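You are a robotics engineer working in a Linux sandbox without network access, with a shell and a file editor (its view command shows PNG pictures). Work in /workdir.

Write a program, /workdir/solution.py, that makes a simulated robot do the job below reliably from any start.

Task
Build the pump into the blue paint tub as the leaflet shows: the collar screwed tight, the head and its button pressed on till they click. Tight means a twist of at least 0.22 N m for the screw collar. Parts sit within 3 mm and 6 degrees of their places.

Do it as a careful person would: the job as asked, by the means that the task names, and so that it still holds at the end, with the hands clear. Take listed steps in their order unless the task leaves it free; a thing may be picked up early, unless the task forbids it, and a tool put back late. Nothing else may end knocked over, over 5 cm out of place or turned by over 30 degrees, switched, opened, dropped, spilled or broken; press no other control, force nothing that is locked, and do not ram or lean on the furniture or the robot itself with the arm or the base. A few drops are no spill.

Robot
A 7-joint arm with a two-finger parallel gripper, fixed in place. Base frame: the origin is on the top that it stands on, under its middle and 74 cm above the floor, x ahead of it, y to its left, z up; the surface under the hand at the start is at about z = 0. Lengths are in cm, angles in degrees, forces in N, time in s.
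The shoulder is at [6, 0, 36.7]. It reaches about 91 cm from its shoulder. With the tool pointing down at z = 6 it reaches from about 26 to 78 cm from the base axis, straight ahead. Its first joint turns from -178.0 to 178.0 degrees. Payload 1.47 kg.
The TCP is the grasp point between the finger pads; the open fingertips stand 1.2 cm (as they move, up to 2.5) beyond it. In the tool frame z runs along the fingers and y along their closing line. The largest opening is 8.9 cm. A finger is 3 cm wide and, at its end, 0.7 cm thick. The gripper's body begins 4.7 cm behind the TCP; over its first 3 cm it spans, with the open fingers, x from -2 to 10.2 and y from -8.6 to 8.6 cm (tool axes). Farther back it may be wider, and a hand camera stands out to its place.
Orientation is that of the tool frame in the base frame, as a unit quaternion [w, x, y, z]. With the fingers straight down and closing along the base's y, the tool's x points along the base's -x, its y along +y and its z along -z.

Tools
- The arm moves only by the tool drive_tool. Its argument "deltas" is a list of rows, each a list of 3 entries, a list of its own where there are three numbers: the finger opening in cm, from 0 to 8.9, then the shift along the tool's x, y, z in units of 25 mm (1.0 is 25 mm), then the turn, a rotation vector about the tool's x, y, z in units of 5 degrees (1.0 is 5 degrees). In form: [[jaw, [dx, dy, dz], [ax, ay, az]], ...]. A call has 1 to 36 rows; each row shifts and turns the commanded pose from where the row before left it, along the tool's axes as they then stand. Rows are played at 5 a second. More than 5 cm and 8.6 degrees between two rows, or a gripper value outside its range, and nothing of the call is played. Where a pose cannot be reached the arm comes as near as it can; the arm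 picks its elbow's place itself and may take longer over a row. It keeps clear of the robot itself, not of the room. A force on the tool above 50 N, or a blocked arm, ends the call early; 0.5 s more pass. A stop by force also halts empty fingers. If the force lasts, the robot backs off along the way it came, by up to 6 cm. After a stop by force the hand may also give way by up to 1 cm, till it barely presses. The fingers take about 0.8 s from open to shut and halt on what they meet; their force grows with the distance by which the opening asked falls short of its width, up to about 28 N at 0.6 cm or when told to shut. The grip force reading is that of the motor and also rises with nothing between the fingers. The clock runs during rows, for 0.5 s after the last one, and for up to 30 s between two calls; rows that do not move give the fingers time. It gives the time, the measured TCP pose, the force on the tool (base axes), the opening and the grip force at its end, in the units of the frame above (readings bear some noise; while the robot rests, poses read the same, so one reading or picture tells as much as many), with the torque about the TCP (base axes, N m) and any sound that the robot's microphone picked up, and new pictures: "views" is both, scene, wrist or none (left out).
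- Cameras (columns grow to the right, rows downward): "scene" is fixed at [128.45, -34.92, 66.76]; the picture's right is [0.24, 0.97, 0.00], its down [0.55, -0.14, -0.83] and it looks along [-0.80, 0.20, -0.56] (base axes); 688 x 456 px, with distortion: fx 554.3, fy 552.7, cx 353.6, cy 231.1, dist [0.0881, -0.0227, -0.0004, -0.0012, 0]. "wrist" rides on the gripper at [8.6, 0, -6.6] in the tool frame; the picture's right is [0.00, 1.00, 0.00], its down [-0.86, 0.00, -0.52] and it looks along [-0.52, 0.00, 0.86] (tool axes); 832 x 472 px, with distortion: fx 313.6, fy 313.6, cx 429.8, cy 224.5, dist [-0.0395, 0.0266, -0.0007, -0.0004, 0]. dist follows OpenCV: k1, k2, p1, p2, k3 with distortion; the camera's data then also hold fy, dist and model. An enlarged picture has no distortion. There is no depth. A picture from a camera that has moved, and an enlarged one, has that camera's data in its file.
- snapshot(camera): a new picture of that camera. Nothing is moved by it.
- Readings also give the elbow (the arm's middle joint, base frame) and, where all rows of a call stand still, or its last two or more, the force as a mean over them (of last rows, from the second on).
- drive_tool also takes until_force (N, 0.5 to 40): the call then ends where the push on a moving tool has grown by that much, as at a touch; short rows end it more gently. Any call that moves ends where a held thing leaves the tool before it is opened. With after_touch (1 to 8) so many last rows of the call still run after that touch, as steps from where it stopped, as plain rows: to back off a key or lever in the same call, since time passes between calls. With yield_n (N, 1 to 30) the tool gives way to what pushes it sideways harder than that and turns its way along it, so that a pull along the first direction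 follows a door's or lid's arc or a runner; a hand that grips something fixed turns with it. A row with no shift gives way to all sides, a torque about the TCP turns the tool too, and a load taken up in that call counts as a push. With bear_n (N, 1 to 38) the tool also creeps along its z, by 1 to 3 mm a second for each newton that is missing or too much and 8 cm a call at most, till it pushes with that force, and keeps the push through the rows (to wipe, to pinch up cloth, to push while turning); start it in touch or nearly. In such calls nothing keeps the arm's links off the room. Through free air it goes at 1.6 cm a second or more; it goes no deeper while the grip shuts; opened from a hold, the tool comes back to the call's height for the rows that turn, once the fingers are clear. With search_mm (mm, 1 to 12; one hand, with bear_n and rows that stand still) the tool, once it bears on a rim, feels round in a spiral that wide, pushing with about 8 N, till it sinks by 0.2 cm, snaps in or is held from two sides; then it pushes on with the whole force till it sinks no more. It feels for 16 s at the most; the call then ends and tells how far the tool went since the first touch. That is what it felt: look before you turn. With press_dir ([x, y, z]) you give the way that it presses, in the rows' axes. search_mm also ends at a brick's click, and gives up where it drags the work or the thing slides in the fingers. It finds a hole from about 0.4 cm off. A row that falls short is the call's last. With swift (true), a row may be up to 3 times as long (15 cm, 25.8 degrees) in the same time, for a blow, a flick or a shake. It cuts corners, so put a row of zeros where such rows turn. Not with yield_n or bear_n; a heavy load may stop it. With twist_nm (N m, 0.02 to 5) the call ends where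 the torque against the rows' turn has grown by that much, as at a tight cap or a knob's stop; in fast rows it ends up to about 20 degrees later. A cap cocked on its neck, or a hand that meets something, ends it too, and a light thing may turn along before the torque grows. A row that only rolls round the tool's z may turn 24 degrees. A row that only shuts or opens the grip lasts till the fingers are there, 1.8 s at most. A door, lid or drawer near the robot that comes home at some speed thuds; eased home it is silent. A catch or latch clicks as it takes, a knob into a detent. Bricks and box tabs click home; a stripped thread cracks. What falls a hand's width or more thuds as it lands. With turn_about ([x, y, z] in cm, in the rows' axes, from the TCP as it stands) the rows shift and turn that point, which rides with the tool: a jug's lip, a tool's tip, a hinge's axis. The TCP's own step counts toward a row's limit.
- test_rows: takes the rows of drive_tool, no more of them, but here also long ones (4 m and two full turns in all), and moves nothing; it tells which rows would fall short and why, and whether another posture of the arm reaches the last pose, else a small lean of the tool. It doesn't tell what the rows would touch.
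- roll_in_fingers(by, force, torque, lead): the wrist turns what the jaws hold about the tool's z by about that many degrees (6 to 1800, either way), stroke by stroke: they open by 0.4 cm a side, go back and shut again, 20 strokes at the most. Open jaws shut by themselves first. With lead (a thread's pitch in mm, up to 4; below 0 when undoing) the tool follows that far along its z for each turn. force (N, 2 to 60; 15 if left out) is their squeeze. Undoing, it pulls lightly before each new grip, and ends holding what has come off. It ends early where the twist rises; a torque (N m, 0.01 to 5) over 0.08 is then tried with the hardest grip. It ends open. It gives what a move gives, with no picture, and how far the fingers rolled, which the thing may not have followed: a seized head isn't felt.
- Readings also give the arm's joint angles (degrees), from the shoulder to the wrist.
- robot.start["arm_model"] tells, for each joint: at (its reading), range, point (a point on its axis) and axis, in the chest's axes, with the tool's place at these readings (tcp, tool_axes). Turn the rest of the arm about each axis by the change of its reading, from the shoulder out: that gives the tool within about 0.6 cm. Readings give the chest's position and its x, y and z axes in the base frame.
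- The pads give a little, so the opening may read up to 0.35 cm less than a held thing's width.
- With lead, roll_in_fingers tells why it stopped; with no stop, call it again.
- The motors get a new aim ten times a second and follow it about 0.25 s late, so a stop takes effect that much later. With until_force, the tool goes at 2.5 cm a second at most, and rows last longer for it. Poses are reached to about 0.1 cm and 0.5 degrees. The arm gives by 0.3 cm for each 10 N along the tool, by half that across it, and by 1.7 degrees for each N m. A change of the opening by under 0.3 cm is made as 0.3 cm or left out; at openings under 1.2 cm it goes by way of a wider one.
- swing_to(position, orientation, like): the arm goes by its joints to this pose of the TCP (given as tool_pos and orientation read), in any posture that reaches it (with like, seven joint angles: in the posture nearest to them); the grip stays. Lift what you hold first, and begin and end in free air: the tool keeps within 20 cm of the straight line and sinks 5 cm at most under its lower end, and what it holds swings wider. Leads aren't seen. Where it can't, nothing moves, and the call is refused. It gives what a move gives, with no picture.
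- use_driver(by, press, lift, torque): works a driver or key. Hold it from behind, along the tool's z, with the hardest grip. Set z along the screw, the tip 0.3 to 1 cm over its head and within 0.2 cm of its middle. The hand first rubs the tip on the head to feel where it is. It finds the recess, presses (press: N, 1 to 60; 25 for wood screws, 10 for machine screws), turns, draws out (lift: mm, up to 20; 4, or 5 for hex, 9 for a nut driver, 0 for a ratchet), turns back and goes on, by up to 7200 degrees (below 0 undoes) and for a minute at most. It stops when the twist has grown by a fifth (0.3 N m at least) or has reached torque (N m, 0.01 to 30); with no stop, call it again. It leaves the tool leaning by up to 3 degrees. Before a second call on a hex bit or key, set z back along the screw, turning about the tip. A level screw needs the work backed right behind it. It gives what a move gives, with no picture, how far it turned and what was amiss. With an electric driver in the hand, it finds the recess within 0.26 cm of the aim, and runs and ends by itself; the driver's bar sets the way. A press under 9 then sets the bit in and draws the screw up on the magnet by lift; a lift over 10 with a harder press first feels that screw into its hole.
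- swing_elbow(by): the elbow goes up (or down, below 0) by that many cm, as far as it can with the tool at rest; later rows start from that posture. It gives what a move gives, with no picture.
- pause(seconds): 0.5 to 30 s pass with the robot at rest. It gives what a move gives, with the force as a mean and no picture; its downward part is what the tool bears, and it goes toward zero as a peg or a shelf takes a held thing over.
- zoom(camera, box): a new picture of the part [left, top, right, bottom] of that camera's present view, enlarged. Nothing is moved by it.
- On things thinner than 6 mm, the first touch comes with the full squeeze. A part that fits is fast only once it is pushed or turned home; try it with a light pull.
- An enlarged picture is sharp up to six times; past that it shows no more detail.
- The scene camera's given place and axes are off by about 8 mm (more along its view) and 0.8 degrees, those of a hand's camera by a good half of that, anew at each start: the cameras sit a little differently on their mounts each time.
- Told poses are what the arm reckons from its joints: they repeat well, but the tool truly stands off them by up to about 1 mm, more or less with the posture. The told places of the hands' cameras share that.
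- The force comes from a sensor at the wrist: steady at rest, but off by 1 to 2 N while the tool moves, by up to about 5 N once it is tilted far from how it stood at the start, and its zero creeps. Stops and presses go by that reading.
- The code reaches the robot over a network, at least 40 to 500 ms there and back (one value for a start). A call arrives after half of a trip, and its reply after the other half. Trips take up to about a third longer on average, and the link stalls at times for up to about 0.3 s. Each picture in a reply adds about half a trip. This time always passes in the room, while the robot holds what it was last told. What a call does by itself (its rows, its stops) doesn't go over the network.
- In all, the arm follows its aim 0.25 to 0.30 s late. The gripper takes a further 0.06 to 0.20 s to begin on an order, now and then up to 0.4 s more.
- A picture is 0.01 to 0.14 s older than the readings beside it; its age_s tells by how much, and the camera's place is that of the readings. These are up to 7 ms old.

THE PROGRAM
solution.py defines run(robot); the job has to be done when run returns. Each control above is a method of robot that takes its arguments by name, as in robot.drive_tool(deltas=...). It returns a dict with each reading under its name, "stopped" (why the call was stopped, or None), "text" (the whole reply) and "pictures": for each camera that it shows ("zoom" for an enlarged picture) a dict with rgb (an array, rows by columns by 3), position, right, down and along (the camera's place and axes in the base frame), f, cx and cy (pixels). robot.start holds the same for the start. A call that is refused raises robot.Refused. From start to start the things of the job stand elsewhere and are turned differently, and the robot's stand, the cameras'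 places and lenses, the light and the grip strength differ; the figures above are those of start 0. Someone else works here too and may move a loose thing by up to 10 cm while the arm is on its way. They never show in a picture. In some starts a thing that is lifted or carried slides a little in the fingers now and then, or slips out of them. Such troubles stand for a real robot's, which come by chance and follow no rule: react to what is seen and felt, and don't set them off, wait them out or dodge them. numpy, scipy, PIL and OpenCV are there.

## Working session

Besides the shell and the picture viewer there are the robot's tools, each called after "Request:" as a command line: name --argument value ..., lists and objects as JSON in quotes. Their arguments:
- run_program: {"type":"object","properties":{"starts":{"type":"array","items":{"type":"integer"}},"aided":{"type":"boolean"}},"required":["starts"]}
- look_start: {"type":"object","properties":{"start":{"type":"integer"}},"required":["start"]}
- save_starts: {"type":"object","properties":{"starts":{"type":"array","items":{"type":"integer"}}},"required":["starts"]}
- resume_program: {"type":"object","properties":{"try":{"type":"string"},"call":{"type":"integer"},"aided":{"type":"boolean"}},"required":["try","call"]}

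Start 0 reads:
time_s: 0.0
tool_pos: [37.62, -22.38, 39.15]
orientation: [0.0, -0.001, 1.0, 0.0]
force: [0.0, 0.0, 0.0]
torque: [0.0, 0.0, 0.0]
gripper_width: 8.88
finger_force: 0.1
joint angles: [-41.4, -17.7, 5.3, 124.3, 1.7, 73.4, 143.1]
elbow: [3.4, 3.0, 66.22]
chest position: [0.0, 0.01, 36.71]
chest axes: [[1.0, 0.0004, 0.0], [-0.0004, 1.0, 0.0], [0.0, 0.0, 1.0]]
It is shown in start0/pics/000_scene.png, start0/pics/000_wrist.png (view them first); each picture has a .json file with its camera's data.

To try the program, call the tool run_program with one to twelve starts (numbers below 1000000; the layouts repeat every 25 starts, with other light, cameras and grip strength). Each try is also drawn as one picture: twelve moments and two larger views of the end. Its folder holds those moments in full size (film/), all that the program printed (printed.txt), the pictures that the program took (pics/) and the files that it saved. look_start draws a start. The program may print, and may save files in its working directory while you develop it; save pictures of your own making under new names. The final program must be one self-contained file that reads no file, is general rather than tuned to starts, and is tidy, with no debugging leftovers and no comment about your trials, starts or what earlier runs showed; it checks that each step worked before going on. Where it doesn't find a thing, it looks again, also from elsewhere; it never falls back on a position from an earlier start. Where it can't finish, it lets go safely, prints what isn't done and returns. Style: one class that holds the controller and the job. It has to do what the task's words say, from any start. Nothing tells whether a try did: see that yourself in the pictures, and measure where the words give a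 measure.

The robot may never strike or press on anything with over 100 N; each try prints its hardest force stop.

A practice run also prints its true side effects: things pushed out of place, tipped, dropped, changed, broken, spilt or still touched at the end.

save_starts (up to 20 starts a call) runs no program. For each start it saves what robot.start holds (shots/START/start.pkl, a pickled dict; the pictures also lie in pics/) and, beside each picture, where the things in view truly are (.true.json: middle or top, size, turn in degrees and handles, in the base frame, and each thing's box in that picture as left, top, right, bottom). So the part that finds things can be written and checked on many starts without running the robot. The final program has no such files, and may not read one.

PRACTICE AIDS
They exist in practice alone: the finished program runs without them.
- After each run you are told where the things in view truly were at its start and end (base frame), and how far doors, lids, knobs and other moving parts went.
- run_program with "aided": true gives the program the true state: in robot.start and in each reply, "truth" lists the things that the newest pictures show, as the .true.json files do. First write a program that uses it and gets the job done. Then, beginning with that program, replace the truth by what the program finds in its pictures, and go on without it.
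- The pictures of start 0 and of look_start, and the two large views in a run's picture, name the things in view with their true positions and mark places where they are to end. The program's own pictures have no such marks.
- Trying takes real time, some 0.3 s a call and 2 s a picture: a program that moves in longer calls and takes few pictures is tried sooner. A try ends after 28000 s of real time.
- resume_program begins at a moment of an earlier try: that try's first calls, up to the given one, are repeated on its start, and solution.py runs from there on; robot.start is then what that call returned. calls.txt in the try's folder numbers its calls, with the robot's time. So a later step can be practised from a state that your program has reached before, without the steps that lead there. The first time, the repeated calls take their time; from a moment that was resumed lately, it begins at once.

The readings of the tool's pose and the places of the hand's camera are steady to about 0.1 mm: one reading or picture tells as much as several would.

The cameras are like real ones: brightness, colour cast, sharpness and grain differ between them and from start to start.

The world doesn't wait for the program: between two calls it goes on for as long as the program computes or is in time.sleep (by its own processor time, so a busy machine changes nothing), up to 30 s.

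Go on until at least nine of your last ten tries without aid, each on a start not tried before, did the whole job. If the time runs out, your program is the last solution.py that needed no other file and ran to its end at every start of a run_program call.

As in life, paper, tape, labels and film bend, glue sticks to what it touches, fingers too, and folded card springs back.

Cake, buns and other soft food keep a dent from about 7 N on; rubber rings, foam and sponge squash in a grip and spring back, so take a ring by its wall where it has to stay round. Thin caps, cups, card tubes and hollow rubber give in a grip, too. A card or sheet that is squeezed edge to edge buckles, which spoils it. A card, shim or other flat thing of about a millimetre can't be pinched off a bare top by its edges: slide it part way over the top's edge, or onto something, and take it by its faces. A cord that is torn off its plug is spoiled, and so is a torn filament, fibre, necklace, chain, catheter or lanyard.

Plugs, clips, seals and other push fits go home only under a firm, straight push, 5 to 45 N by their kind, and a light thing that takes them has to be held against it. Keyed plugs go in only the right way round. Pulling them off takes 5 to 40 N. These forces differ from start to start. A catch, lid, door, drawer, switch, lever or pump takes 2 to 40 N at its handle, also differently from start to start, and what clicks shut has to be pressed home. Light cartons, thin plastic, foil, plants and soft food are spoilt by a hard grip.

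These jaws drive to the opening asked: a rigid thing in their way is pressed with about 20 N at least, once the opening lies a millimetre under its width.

```bash
cd /workdir; ls -laR . | head -50; cat start0/pics/*.json; nproc; python3 -c "import cv2, scipy, numpy; print(cv2.__version__, scipy.__version__, numpy.__version__)"
```

```text
.:
total 16
drwxr-xr-x  4 agent agent 4096 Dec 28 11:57 .
drwxr-xr-x 22 root  root  4096 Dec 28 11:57 ..
drwxr-xr-x  2 agent agent 4096 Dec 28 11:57 pics
drwxr-xr-x  3 agent agent 4096 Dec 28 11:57 start0

./pics:
total 8
drwxr-xr-x 2 agent agent 4096 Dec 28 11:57 .
drwxr-xr-x 4 agent agent 4096 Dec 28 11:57 ..

./start0:
total 12
drwxr-xr-x 3 agent agent 4096 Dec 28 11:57 .
drwxr-xr-x 4 agent agent 4096 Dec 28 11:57 ..
drwxr-xr-x 2 agent agent 4096 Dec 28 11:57 pics

./start0/pics:
total 984
drwxr-xr-x 2 agent agent   4096 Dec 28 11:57 .
drwxr-xr-x 3 agent agent   4096 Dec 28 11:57 ..
-rw-r--r-- 1 agent agent    276 Jan  1  1970 000_scene.json
-rw-r--r-- 1 agent agent 475970 Jan  1  1970 000_scene.png
-rw-r--r-- 1 agent agent    272 Jan  1  1970 000_wrist.json
-rw-r--r-- 1 agent agent 508564 Jan  1  1970 000_wrist.png
{"position": [128.45, -34.92, 66.76], "right": [0.2409, 0.9705, 0.0], "down": [0.5473, -0.1359, -0.8258], "along": [-0.8015, 0.1989, -0.5639], "f": 554.3, "cx": 353.6, "cy": 231.1, "fy": 552.7, "dist": [0.0881, -0.0227, -0.0004, -0.0012, 0], "model": "radial", "age_s": 0.099}{"position": [29.03, -22.48, 45.8], "right": [-0.0006, 1.0, 0.0004], "down": [0.8553, 0.0002, 0.5182], "along": [0.5182, 0.0007, -0.8553], "f": 313.6, "cx": 429.8, "cy": 224.5, "fy": 313.6, "dist": [-0.0395, 0.0266, -0.0007, -0.0004, 0], "model": "radial", "age_s": 0.045}2
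4.12.0 1.16.1 2.3.5
```

View /workdir/start0/pics/000_scene.png

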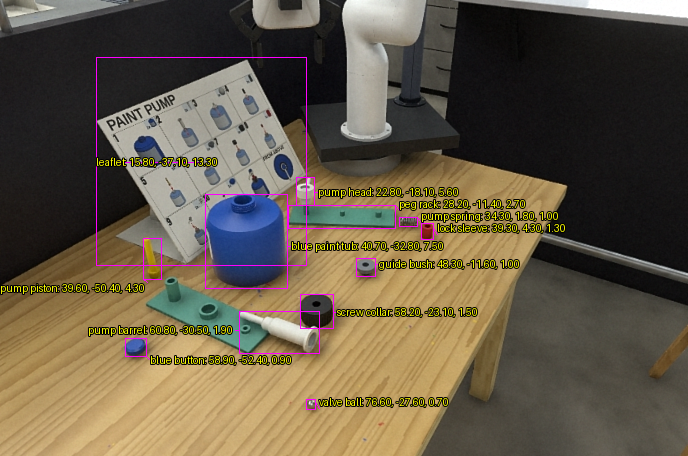

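View /workdir/start0/pics/000_wrist.png

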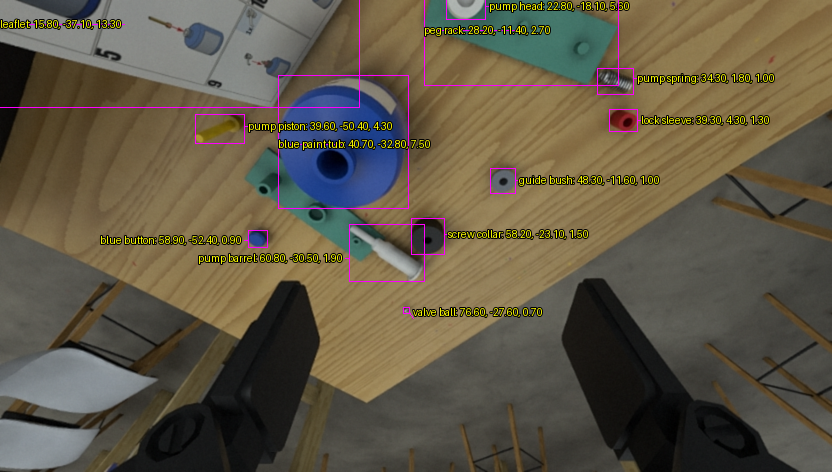

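Request:
save_starts --starts '[0,1,2,3,4,5,6,7,8,9,10,11,12,13,14,15,16,17,18,19]'

```text
shots/0: start.pkl, pics/000_scene.true.json, pics/000_wrist.true.json
shots/1: start.pkl, pics/000_scene.true.json, pics/000_wrist.true.json
shots/2: start.pkl, pics/000_scene.true.json, pics/000_wrist.true.json
shots/3: start.pkl, pics/000_scene.true.json, pics/000_wrist.true.json
shots/4: start.pkl, pics/000_scene.true.json, pics/000_wrist.true.json
shots/5: start.pkl, pics/000_scene.true.json, pics/000_wrist.true.json
shots/6: start.pkl, pics/000_scene.true.json, pics/000_wrist.true.json
shots/7: start.pkl, pics/000_scene.true.json, pics/000_wrist.true.json
shots/8: start.pkl, pics/000_scene.true.json, pics/000_wrist.true.json
shots/9: start.pkl, pics/000_scene.true.json, pics/000_wrist.true.json
shots/10: start.pkl, pics/000_scene.true.json, pics/000_wrist.true.json
shots/11: start.pkl, pics/000_scene.true.json, pics/000_wrist.true.json
shots/12: start.pkl, pics/000_scene.true.json, pics/000_wrist.true.json
shots/13: start.pkl, pics/000_scene.true.json, pics/000_wrist.true.json
shots/14: start.pkl, pics/000_scene.true.json, pics/000_wrist.true.json
shots/15: start.pkl, pics/000_scene.true.json, pics/000_wrist.true.json
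shots/16: start.pkl, pics/000_scene.true.json, pics/000_wrist.true.json
shots/17: start.pkl, pics/000_scene.true.json, pics/000_wrist.true.json
shots/18: start.pkl, pics/000_scene.true.json, pics/000_wrist.true.json
shots/19: start.pkl, pics/000_scene.true.json, pics/000_wrist.true.json
```

```bash
cd /workdir; cat > solution.py <<'E'
def run(robot):
    print({k:v for k,v in robot.start.items() if k not in('pictures',)})
    robot.zoom(camera='scene', box=[90,50,320,270])
    robot.zoom(camera='scene', box=[95,60,215,170])
    robot.zoom(camera='scene', box=[190,55,310,165])
    robot.zoom(camera='scene', box=[120,150,240,265])
    robot.zoom(camera='scene', box=[200,120,320,230])
    robot.zoom(camera='scene', box=[120,270,340,370])
    robot.zoom(camera='scene', box=[280,170,440,280])
E
free -g; pip list 2>/dev/null | head -80
```

```text
               total        used        free      shared  buff/cache   available
Mem:               3           0           3           0           0           3
Swap:              0           0           0
```

Request:
run_program --starts '[0]' --aided true

```text
start 0: the program ran to its end; ended at 2 s after 7 calls; force stops 0; side effects: none; picture: runs/002_start0/film.png
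truly, at the start (base frame, cm): blue paint tub middle [40.7, -32.8, 7.5], turned -64.0 degrees; pump barrel middle [60.8, -30.5, 1.9], turned 139.0 degrees; valve ball middle [76.6, -27.6, 0.7], turned -174.0 degrees; pump spring middle [34.3, 1.8, 1.0], turned 162.0 degrees; pump piston middle [39.6, -50.4, 4.3], turned -101.0 degrees; guide bush middle [48.3, -11.6, 1.0], turned -126.0 degrees; lock sleeve middle [39.3, 4.3, 1.3], turned -55.0 degrees; screw collar middle [58.2, -23.1, 1.5], turned -138.0 degrees; pump head middle [22.8, -18.1, 5.6], turned -107.0 degrees; blue button middle [58.9, -52.4, 0.9], turned -86.0 degrees; leaflet middle [15.8, -37.1, 13.3], turned 137.0 degrees; peg rack middle [28.2, -11.4, 2.7], turned 163.0 degrees
truly, at the end (base frame, cm): blue paint tub middle [40.7, -32.8, 7.5], turned -64.0 degrees; pump barrel middle [60.8, -30.5, 1.9], turned 139.0 degrees; valve ball middle [76.6, -27.6, 0.7], turned -174.0 degrees; pump spring middle [34.3, 1.8, 1.0], turned 162.0 degrees; pump piston middle [39.6, -50.4, 4.3], turned -101.0 degrees; guide bush middle [48.3, -11.6, 1.0], turned -126.0 degrees; lock sleeve middle [39.3, 4.3, 1.3], turned -55.0 degrees; screw collar middle [58.2, -23.1, 1.5], turned -138.0 degrees; pump head middle [22.8, -18.1, 5.6], turned -107.0 degrees; blue button middle [58.9, -52.4, 0.9], turned -86.0 degrees; leaflet middle [15.8, -37.1, 13.3], turned 137.0 degrees; peg rack middle [28.2, -11.4, 2.7], turned 163.0 degrees
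es': [-41.4, -17.7, 5.3, 124.3, 1.7, 73.4, 143.1], 'elbow': [3.4, 3.0, 66.22], 'chest position': [0.0, 0.01, 36.71], 'chest axes': [[1.0, 0.0004, 0.0], [-0.0004, 1.0, 0.0], [0.0, 0.0, 1.0]], 'truth': [{'name': 'blue paint tub', 'centre': [40.7, -32.8, 7.5], 'size': [14.0, 14.0, 15.0], 'yaw': -64.0, 'tilt': 0, 'foot_top_z': [0.0, 15.0]}, {'name': 'pump barrel', 'centre': [60.8, -30.5, 1.9], 'size': [4.2, 4.2, 13.9], 'yaw': 139.0, 'tilt': 89, 'foot_top_z': [-0.8, 4.6]}, {'name': 'valve ball', 'centre': [76.6, -27.6, 0.7], 'size': [1.3, 1.3, 1.3], 'yaw': -174.0, 'tilt': 0, 'foot_top_z': [0.0, 1.3]}, {'name': 'pump spring', 'centre': [34.3, 1.8, 1.0], 'size': [2.1, 2.1, 4.0], 'yaw': 162.0, 'tilt': 90, 'foot_top_z': [-0.3, 2.3]}, {'name': 'pump piston', 'centre': [39.6, -50.4, 4.3], 'size': [2.2, 2.2, 8.5], 'yaw': -101.0, 'tilt': 0, 'foot_top_z': [0.0, 8.5]}, {'name': 'guide bush', 'centre': [48.3, -11.6, 1.0], 'size': [3.7, 3.7, 2.0], 'yaw': -126.0, 'tilt': 0, 'foot_top_z': [0.0, 2.0]}, {'name': 'lock sleeve', 'centre': [39.3, 4.3, 1.3], 'size': [2.4, 2.4, 2.6], 'yaw': -55.0, 'tilt': 0, 'foot_top_z': [0.0, 2.6]}, {'name': 'screw collar', 'centre': [58.2, -23.1, 1.5], 'size': [5.4, 5.4, 3.0], 'yaw': -138.0, 'tilt': 0, 'foot_top_z': [0.0, 3.0]}, {'name': 'pump head', 'centre': [22.8, -18.1, 5.6], 'size': [3.8, 10.1, 3.6], 'yaw': -107.0, 'tilt': 3, 'foot_top_z': [3.5, 7.6]}, {'name': 'blue button', 'centre': [58.9, -52.4, 0.9], 'size': [3.0, 3.0, 1.7], 'yaw': -86.0, 'tilt': 0, 'foot_top_z': [0.0, 1.7]}, {'name': 'leaflet', 'centre': [15.8, -37.1, 13.3], 'size': [42.0, 19.3, 26.5], 'yaw': 137.0, 'tilt': 0, 'foot_top_z': [0.0, 26.5]}, {'name': 'peg rack', 'centre': [28.2, -11.4, 2.7], 'size': [7.0, 23.0, 5.3], 'yaw': 163.0, 'tilt': 0, 'foot_top_z': [0.0, 5.3]}], 'arm_model': {'at':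 [-41.41, -17.73, 5.28, 124.28, 1.74, 73.38, 143.09], 'range': [[-175.0, 175.0], [-116.0, 118.0], [-175.0, 175.0], [-3.0, 181.0], [-175.0, 175.0], [-95.0, 178.0], [-175.0, 175.0]], 'point': [[6.0, 0.0, 0.0], [6.0, 0.0, 0.0], [-0.69, 5.9, 27.91], [3.36, 2.97, 29.5], [31.53, -17.87, 27.13], [31.53, -17.87, 27.13], [37.62, -22.42, 17.43]], 'axis': [[0.0, 0.0, 1.0], [0.6615, 0.75, 0.0], [-0.2283, 0.2014, 0.9525], [0.593, 0.8047, -0.028], [0.7666, -0.5749, -0.286], [0.6002, 0.7999, 0.0011], [0.0007, 0.0008, -1.0]], 'slides': [False, False, False, False, False, False, False], 'tcp': [37.63, -22.41, 2.45], 'tool_axes': [[-1.0, -0.0005, -0.0007], [-0.0005, 1.0, 0.0008], [0.0007, 0.0008, -1.0]]}}
```

```bash
cd /workdir; ls -R runs | head -60; cat runs/002_start0/printed.txt | head -c 1500; echo; cat shots/0/pics/000_scene.true.json; cat runs/002_start0/calls.txt; cat runs/002_start0/pics/001*.json
```

```text
runs:
002_start0

runs/002_start0:
calls.txt
film
film.png
pics
printed.txt
solution.py

runs/002_start0/film:
00_0s.png
01_0s.png
02_0s.png
03_0s.png
04_0s.png
05_0s.png
06_2s.png
07_2s.png
08_2s.png
09_2s.png
10_2s.png
11_2s.png

runs/002_start0/pics:
000_scene.json
000_scene.png
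000_wrist.json
000_wrist.png
001_zoom.json
001_zoom.png
002_zoom.json
002_zoom.png
003_zoom.json
003_zoom.png
004_zoom.json
004_zoom.png
005_zoom.json
005_zoom.png
006_zoom.json
006_zoom.png
007_zoom.json
007_zoom.png
{'stopped': None, 'text': 'time_s: 0.0\ntool_pos: [37.62, -22.38, 39.15]\norientation: [0.0, -0.001, 1.0, 0.0]\nforce: [0.0, 0.0, 0.0]\ntorque: [0.0, 0.0, 0.0]\ngripper_width: 8.88\nfinger_force: 0.1\njoint angles: [-41.4, -17.7, 5.3, 124.3, 1.7, 73.4, 143.1]\nelbow: [3.4, 3.0, 66.22]\nchest position: [0.0, 0.01, 36.71]\nchest axes: [[1.0, 0.0004, 0.0], [-0.0004, 1.0, 0.0], [0.0, 0.0, 1.0]]', 'time_s': 0.0, 'tool_pos': [37.62, -22.38, 39.15], 'orientation': [0.0, -0.001, 1.0, 0.0], 'force': [0.0, 0.0, 0.0], 'torque': [0.0, 0.0, 0.0], 'gripper_width': 8.88, 'finger_force': 0.1, 'joint angles': [-41.4, -17.7, 5.3, 124.3, 1.7, 73.4, 143.1], 'elbow': [3.4, 3.0, 66.22], 'chest position': [0.0, 0.01, 36.71], 'chest axes': [[1.0, 0.0004, 0.0], [-0.0004, 1.0, 0.0], [0.0, 0.0, 1.0]], 'truth': [{'name': 'blue paint tub', 'centre': [40.7, -32.8, 7.5], 'size': [14.0, 14.0, 15.0], 'yaw': -64.0, 'tilt': 0, 'foot_top_z': [0.0, 15.0]}, {'name': 'pump barrel', 'centre': [60.8, -30.5, 1.9], 'size': [4.2, 4.2, 13.9], 'yaw': 139.0, 'tilt': 89, 'foot_top_z': [-0.8, 4.6]}, {'name': 'valve ball', 'centre': [76.6, -27.6, 0.7], 'size': [1.3, 1.3, 1.3], 'yaw': -174.0, 'tilt': 0, 'foot_top_z': [0.0, 1.3]}, {'name': 'pump spring', 'centre': [34.3, 1.8, 1.0], 'size': [2.1, 2.1, 4.0], 'yaw': 162.0, 'tilt': 90, 'foot_top_z': [-0.3, 2.3]}, {'name': 'pump piston', 'centre': [39.6, -50.4, 4.3], 'size': [2.2, 2.2, 8.5], 'yaw': -101.0, 'tilt': 0, 'foot_top_z': [0.0, 8.5]}, {'name': 'guide bush', 'centre': [48.3
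{"time_s": 0.0, "things": [{"name": "blue paint tub", "centre": [40.7, -32.8, 7.5], "size": [14.0, 14.0, 15.0], "yaw": -64.0, "tilt": 0, "foot_top_z": [0.0, 15.0], "box": [205, 194, 287, 288]}, {"name": "pump barrel", "centre": [60.8, -30.5, 1.9], "size": [4.2, 4.2, 13.9], "yaw": 139.0, "tilt": 89, "foot_top_z": [-0.8, 4.6], "box": [239, 311, 319, 353]}, {"name": "valve ball", "centre": [76.6, -27.6, 0.7], "size": [1.3, 1.3, 1.3], "yaw": -174.0, "tilt": 0, "foot_top_z": [0.0, 1.3], "box": [306, 399, 315, 409]}, {"name": "pump spring", "centre": [34.3, 1.8, 1.0], "size": [2.1, 2.1, 4.0], "yaw": 162.0, "tilt": 90, "foot_top_z": [-0.3, 2.3], "box": [399, 217, 417, 226]}, {"name": "pump piston", "centre": [39.6, -50.4, 4.3], "size": [2.2, 2.2, 8.5], "yaw": -101.0, "tilt": 0, "foot_top_z": [0.0, 8.5], "box": [143, 238, 161, 279]}, {"name": "guide bush", "centre": [48.3, -11.6, 1.0], "size": [3.7, 3.7, 2.0], "yaw": -126.0, "tilt": 0, "foot_top_z": [0.0, 2.0], "box": [356, 258, 375, 276]}, {"name": "lock sleeve", "centre": [39.3, 4.3, 1.3], "size": [2.4, 2.4, 2.6], "yaw": -55.0, "tilt": 0, "foot_top_z": [0.0, 2.6], "box": [421, 223, 433, 239]}, {"name": "screw collar", "centre": [58.2, -23.1, 1.5], "size": [5.4, 5.4, 3.0], "yaw": -138.0, "tilt": 0, "foot_top_z": [0.0, 3.0], "box": [300, 294, 333, 328]}, {"name": "pump head", "centre": [22.8, -18.1, 5.6], "size": [3.8, 10.1, 3.6], "yaw": -107.0, "tilt": 3, "foot_top_z": [3.5, 7.6], "box": [296, 177, 314, 205]}, {"name": "blue button", "centre": [58.9, -52.4, 0.9], "size": [3.0, 3.0, 1.7], "yaw": -86.0, "tilt": 0, "foot_top_z": [0.0, 1.7], "box": [125, 338, 146, 356]}, {"name": "leaflet", "centre": [15.8, -37.1, 13.3], "size": [42.0, 19.3, 26.5], "yaw": 137.0, "tilt": 0, "foot_top_z": [0.0, 26.5], "box": [96, 57, 306, 265]}, {"name":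 "peg rack", "centre": [28.2, -11.4, 2.7], "size": [7.0, 23.0, 5.3], "yaw": 163.0, "tilt": 0, "foot_top_z": [0.0, 5.3], "box": [288, 205, 395, 228]}]}1 0.1 s zoom
2 0.3 s zoom
3 0.6 s zoom
4 0.8 s zoom
5 1.0 s zoom
6 1.2 s zoom
7 1.5 s zoom
{"position": [128.45, -34.92, 66.76], "right": [0.2409, 0.9705, 0.0], "down": [0.5473, -0.1359, -0.8258], "along": [-0.8015, 0.1989, -0.5639], "f": 1145.6, "cx": 645.2, "cy": 371.6, "age_s": 0.075}
```

View /workdir/runs/002_start0/pics/001_zoom.png

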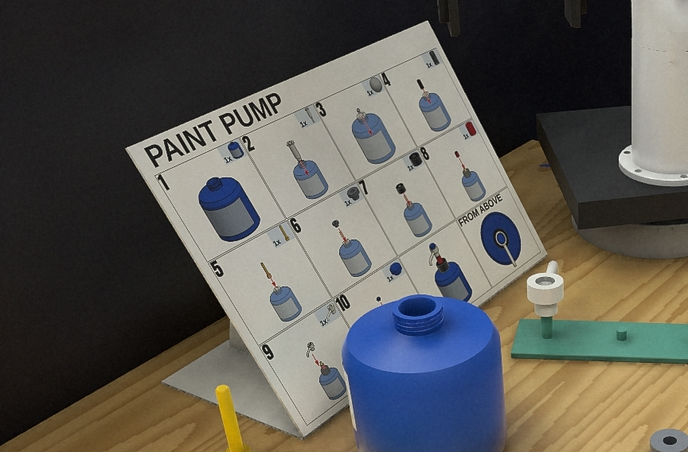

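View /workdir/runs/002_start0/pics/002_zoom.png

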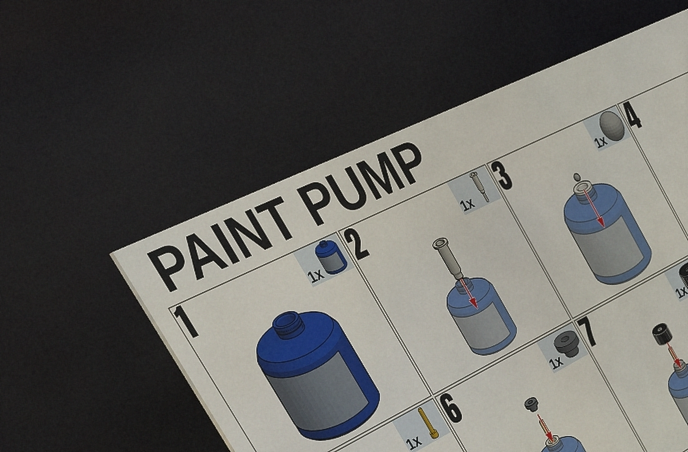

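View /workdir/runs/002_start0/pics/006_zoom.png

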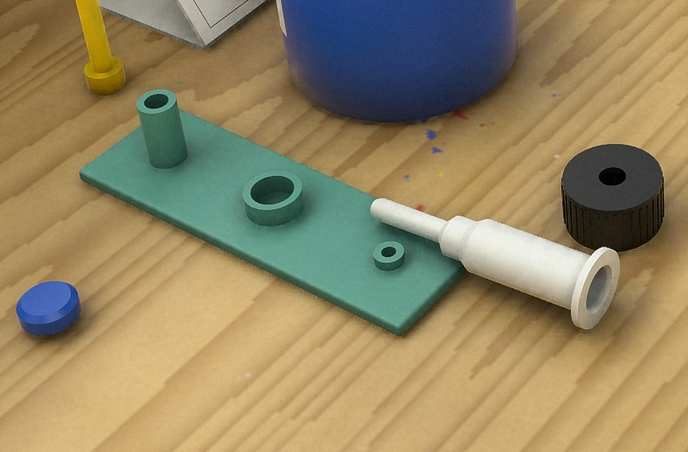

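View /workdir/runs/002_start0/pics/007_zoom.png

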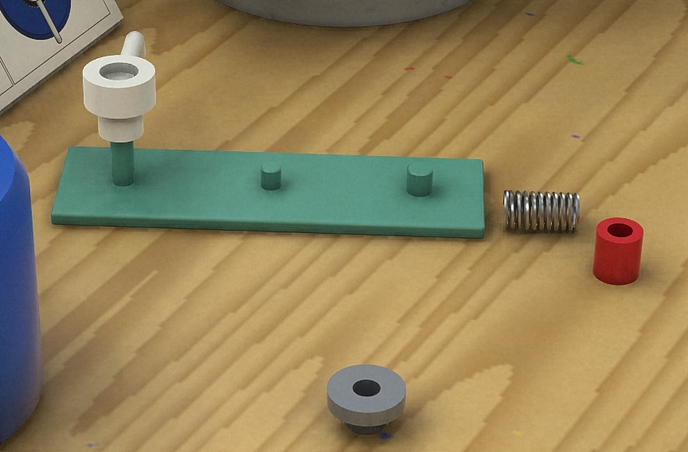

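```bash
cd /workdir; mkdir -p viz; ls shots/1/pics; python3 - <<'E'
import cv2, numpy as np, pickle, json
for k in range(5):
    ims=[]
    for s in range(4*k,4*k+4):
        d=pickle.load(open(f'shots/{s}/start.pkl','rb'))
        a=d['pictures']['scene']['rgb'][:,:,::-1].copy(); b=d['pictures']['wrist']['rgb'][:,:,::-1].copy()
        a=cv2.copyMakeBorder(a,0,472-a.shape[0],0,0,cv2.BORDER_CONSTANT)
        cv2.putText(a,str(s),(10,30),0,1,(0,255,255),2)
        ims.append(np.hstack([a,b]))
    cv2.imwrite(f'viz/m{k}.png',np.vstack(ims))
for s in range(20):
    d=pickle.load(open(f'shots/{s}/start.pkl','rb'))
    print(s,d['tool_pos'],d['orientation'],d['joint angles'],d['chest position'],d['pictures']['scene']['position'])
print(d.keys(), d['pictures']['scene'].keys())
E
```

```text
000_scene.json
000_scene.png
000_scene.true.json
000_wrist.json
000_wrist.png
000_wrist.true.json
0 [37.62, -22.38, 39.15] [0.0, -0.001, 1.0, 0.0] [-41.4, -17.7, 5.3, 124.3, 1.7, 73.4, 143.1] [0.0, 0.01, 36.71] [128.45 -34.92  66.76]
1 [44.27, -11.35, 29.39] [0.0, 0.0, 1.0, 0.0] [-58.1, -14.7, 39.6, 134.5, 11.1, 57.5, 154.6] [-0.01, -0.01, 36.71] [102.48 -11.03  91.2 ]
2 [45.87, 5.95, 34.91] [-0.001, 0.001, 1.0, -0.001] [90.6, -43.5, -64.7, 124.6, -39.2, 80.3, -138.4] [-0.01, 0.0, 36.69] [102.28 -17.    78.31]
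3 [39.56, 24.06, 39.04] [0.0, 0.0, 1.0, 0.0] [46.2, -12.9, -9.5, 119.9, -2.2, 72.9, -142.5] [0.01, 0.01, 36.7] [113.52   8.94  71.87]
4 [41.66, 17.93, 37.19] [-0.001, 0.001, 1.0, 0.0] [72.7, -20.3, -40.3, 124.7, -13.6, 71.6, -141.4] [-0.0, 0.02, 36.68] [90.89  1.89 89.76]
5 [5.12, 46.54, 36.61] [0.0, -0.001, 1.0, 0.0] [82.7, -2.1, 8.3, 112.9, 0.3, 69.2, -89.2] [0.01, 0.0, 36.69] [-19.91 130.34  88.84]
6 [45.67, -7.57, 34.1] [0.0, 0.0, 1.0, 0.0] [-99.4, -53.4, 66.1, 124.4, 47.4, 86.1, 129.7] [0.02, 0.01, 36.69] [127.37 -21.75 113.88]
7 [38.16, 8.89, 37.93] [0.0, 0.0, 1.0, 0.0] [63.7, -37.6, -37.5, 133.9, -22.2, 78.4, -142.9] [0.0, 0.01, 36.71] [90.13  0.81 89.38]
8 [43.92, 14.43, 35.37] [0.0, 0.0, 1.0, 0.0] [96.1, -34.3, -62.3, 124.6, -31.1, 75.4, -132.8] [-0.0, -0.01, 36.69] [ 76.45 -65.55  82.61]
9 [39.42, 14.17, 33.56] [0.0, 0.001, 1.0, 0.0] [73.1, -29.9, -43.4, 135.5, -21.6, 68.6, -138.0] [0.01, -0.0, 36.7] [103.21 -22.73  82.  ]
10 [37.61, -0.86, 37.16] [0.0, 0.0, 1.0, 0.001] [71.5, -59.3, -48.8, 135.2, -40.2, 92.1, -140.6] [0.01, -0.01, 36.69] [  63.31 -110.66   97.65]
11 [39.98, -13.69, 38.07] [0.001, 0.001, 1.0, 0.0] [-28.1, -21.9, 5.2, 129.6, 2.1, 72.1, 156.2] [-0.0, -0.0, 36.72] [ 54.56 -90.61  80.33]
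12 [39.09, 2.56, 34.96] [0.0, 0.0, 1.0, 0.0] [70.0, -49.1, -49.8, 137.0, -35.8, 81.6, -141.8] [0.0, 0.01, 36.68] [ 79.91 -68.85  80.11]
13 [27.58, 31.42, 31.99] [-0.001, 0.001, 1.0, -0.001] [47.0, -16.5, 7.9, 135.0, 2.6, 61.5, -126.6] [-0.01, 0.02, 36.68] [ 94.43 -24.57  86.51]
14 [33.91, 36.26, 33.07] [0.0, 0.0, 1.0, 0.0] [45.0, -2.4, 7.4, 119.0, 0.3, 63.3, -127.8] [-0.0, -0.01, 36.69] [ 88.08 -18.65  89.45]
15 [45.87, -6.39, 39.44] [0.0, 0.0, 1.0, 0.0] [-94.9, -46.8, 61.4, 117.9, 39.8, 89.3, 136.0] [-0.01, 0.0, 36.71] [ 52.08 -78.4   71.95]
16 [45.43, 8.73, 30.41] [0.0, 0.001, 1.0, 0.0] [90.1, -34.9, -68.0, 130.5, -34.8, 68.3, -139.2] [-0.0, -0.01, 36.7] [107.31 -17.    64.9 ]
17 [43.05, 31.62, 36.54] [0.0, 0.001, 1.0, 0.0] [33.3, 2.0, 7.4, 108.2, -0.3, 69.8, -139.2] [-0.0, -0.01, 36.7] [106.53  -4.46  79.83]
18 [46.81, 25.74, 31.77] [0.001, 0.001, 1.0, 0.0] [18.4, 3.0, 14.1, 115.1, -0.9, 61.8, -147.0] [0.01, -0.0, 36.7] [110.67   1.49  79.3 ]
19 [29.69, 33.69, 32.63] [0.0, 0.001, 1.0, 0.0] [48.8, -10.8, 5.8, 128.6, 1.2, 62.2, -126.1] [0.0, 0.01, 36.7] [ 99.87 -14.3   82.02]
dict_keys(['stopped', 'text', 'time_s', 'tool_pos', 'orientation', 'force', 'torque', 'gripper_width', 'finger_force', 'joint angles', 'elbow', 'chest position', 'chest axes', 'pictures', 'arm_model']) dict_keys(['position', 'right', 'down', 'along', 'f', 'cx', 'cy', 'fy', 'dist', 'model', 'age_s', 'rgb'])
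```

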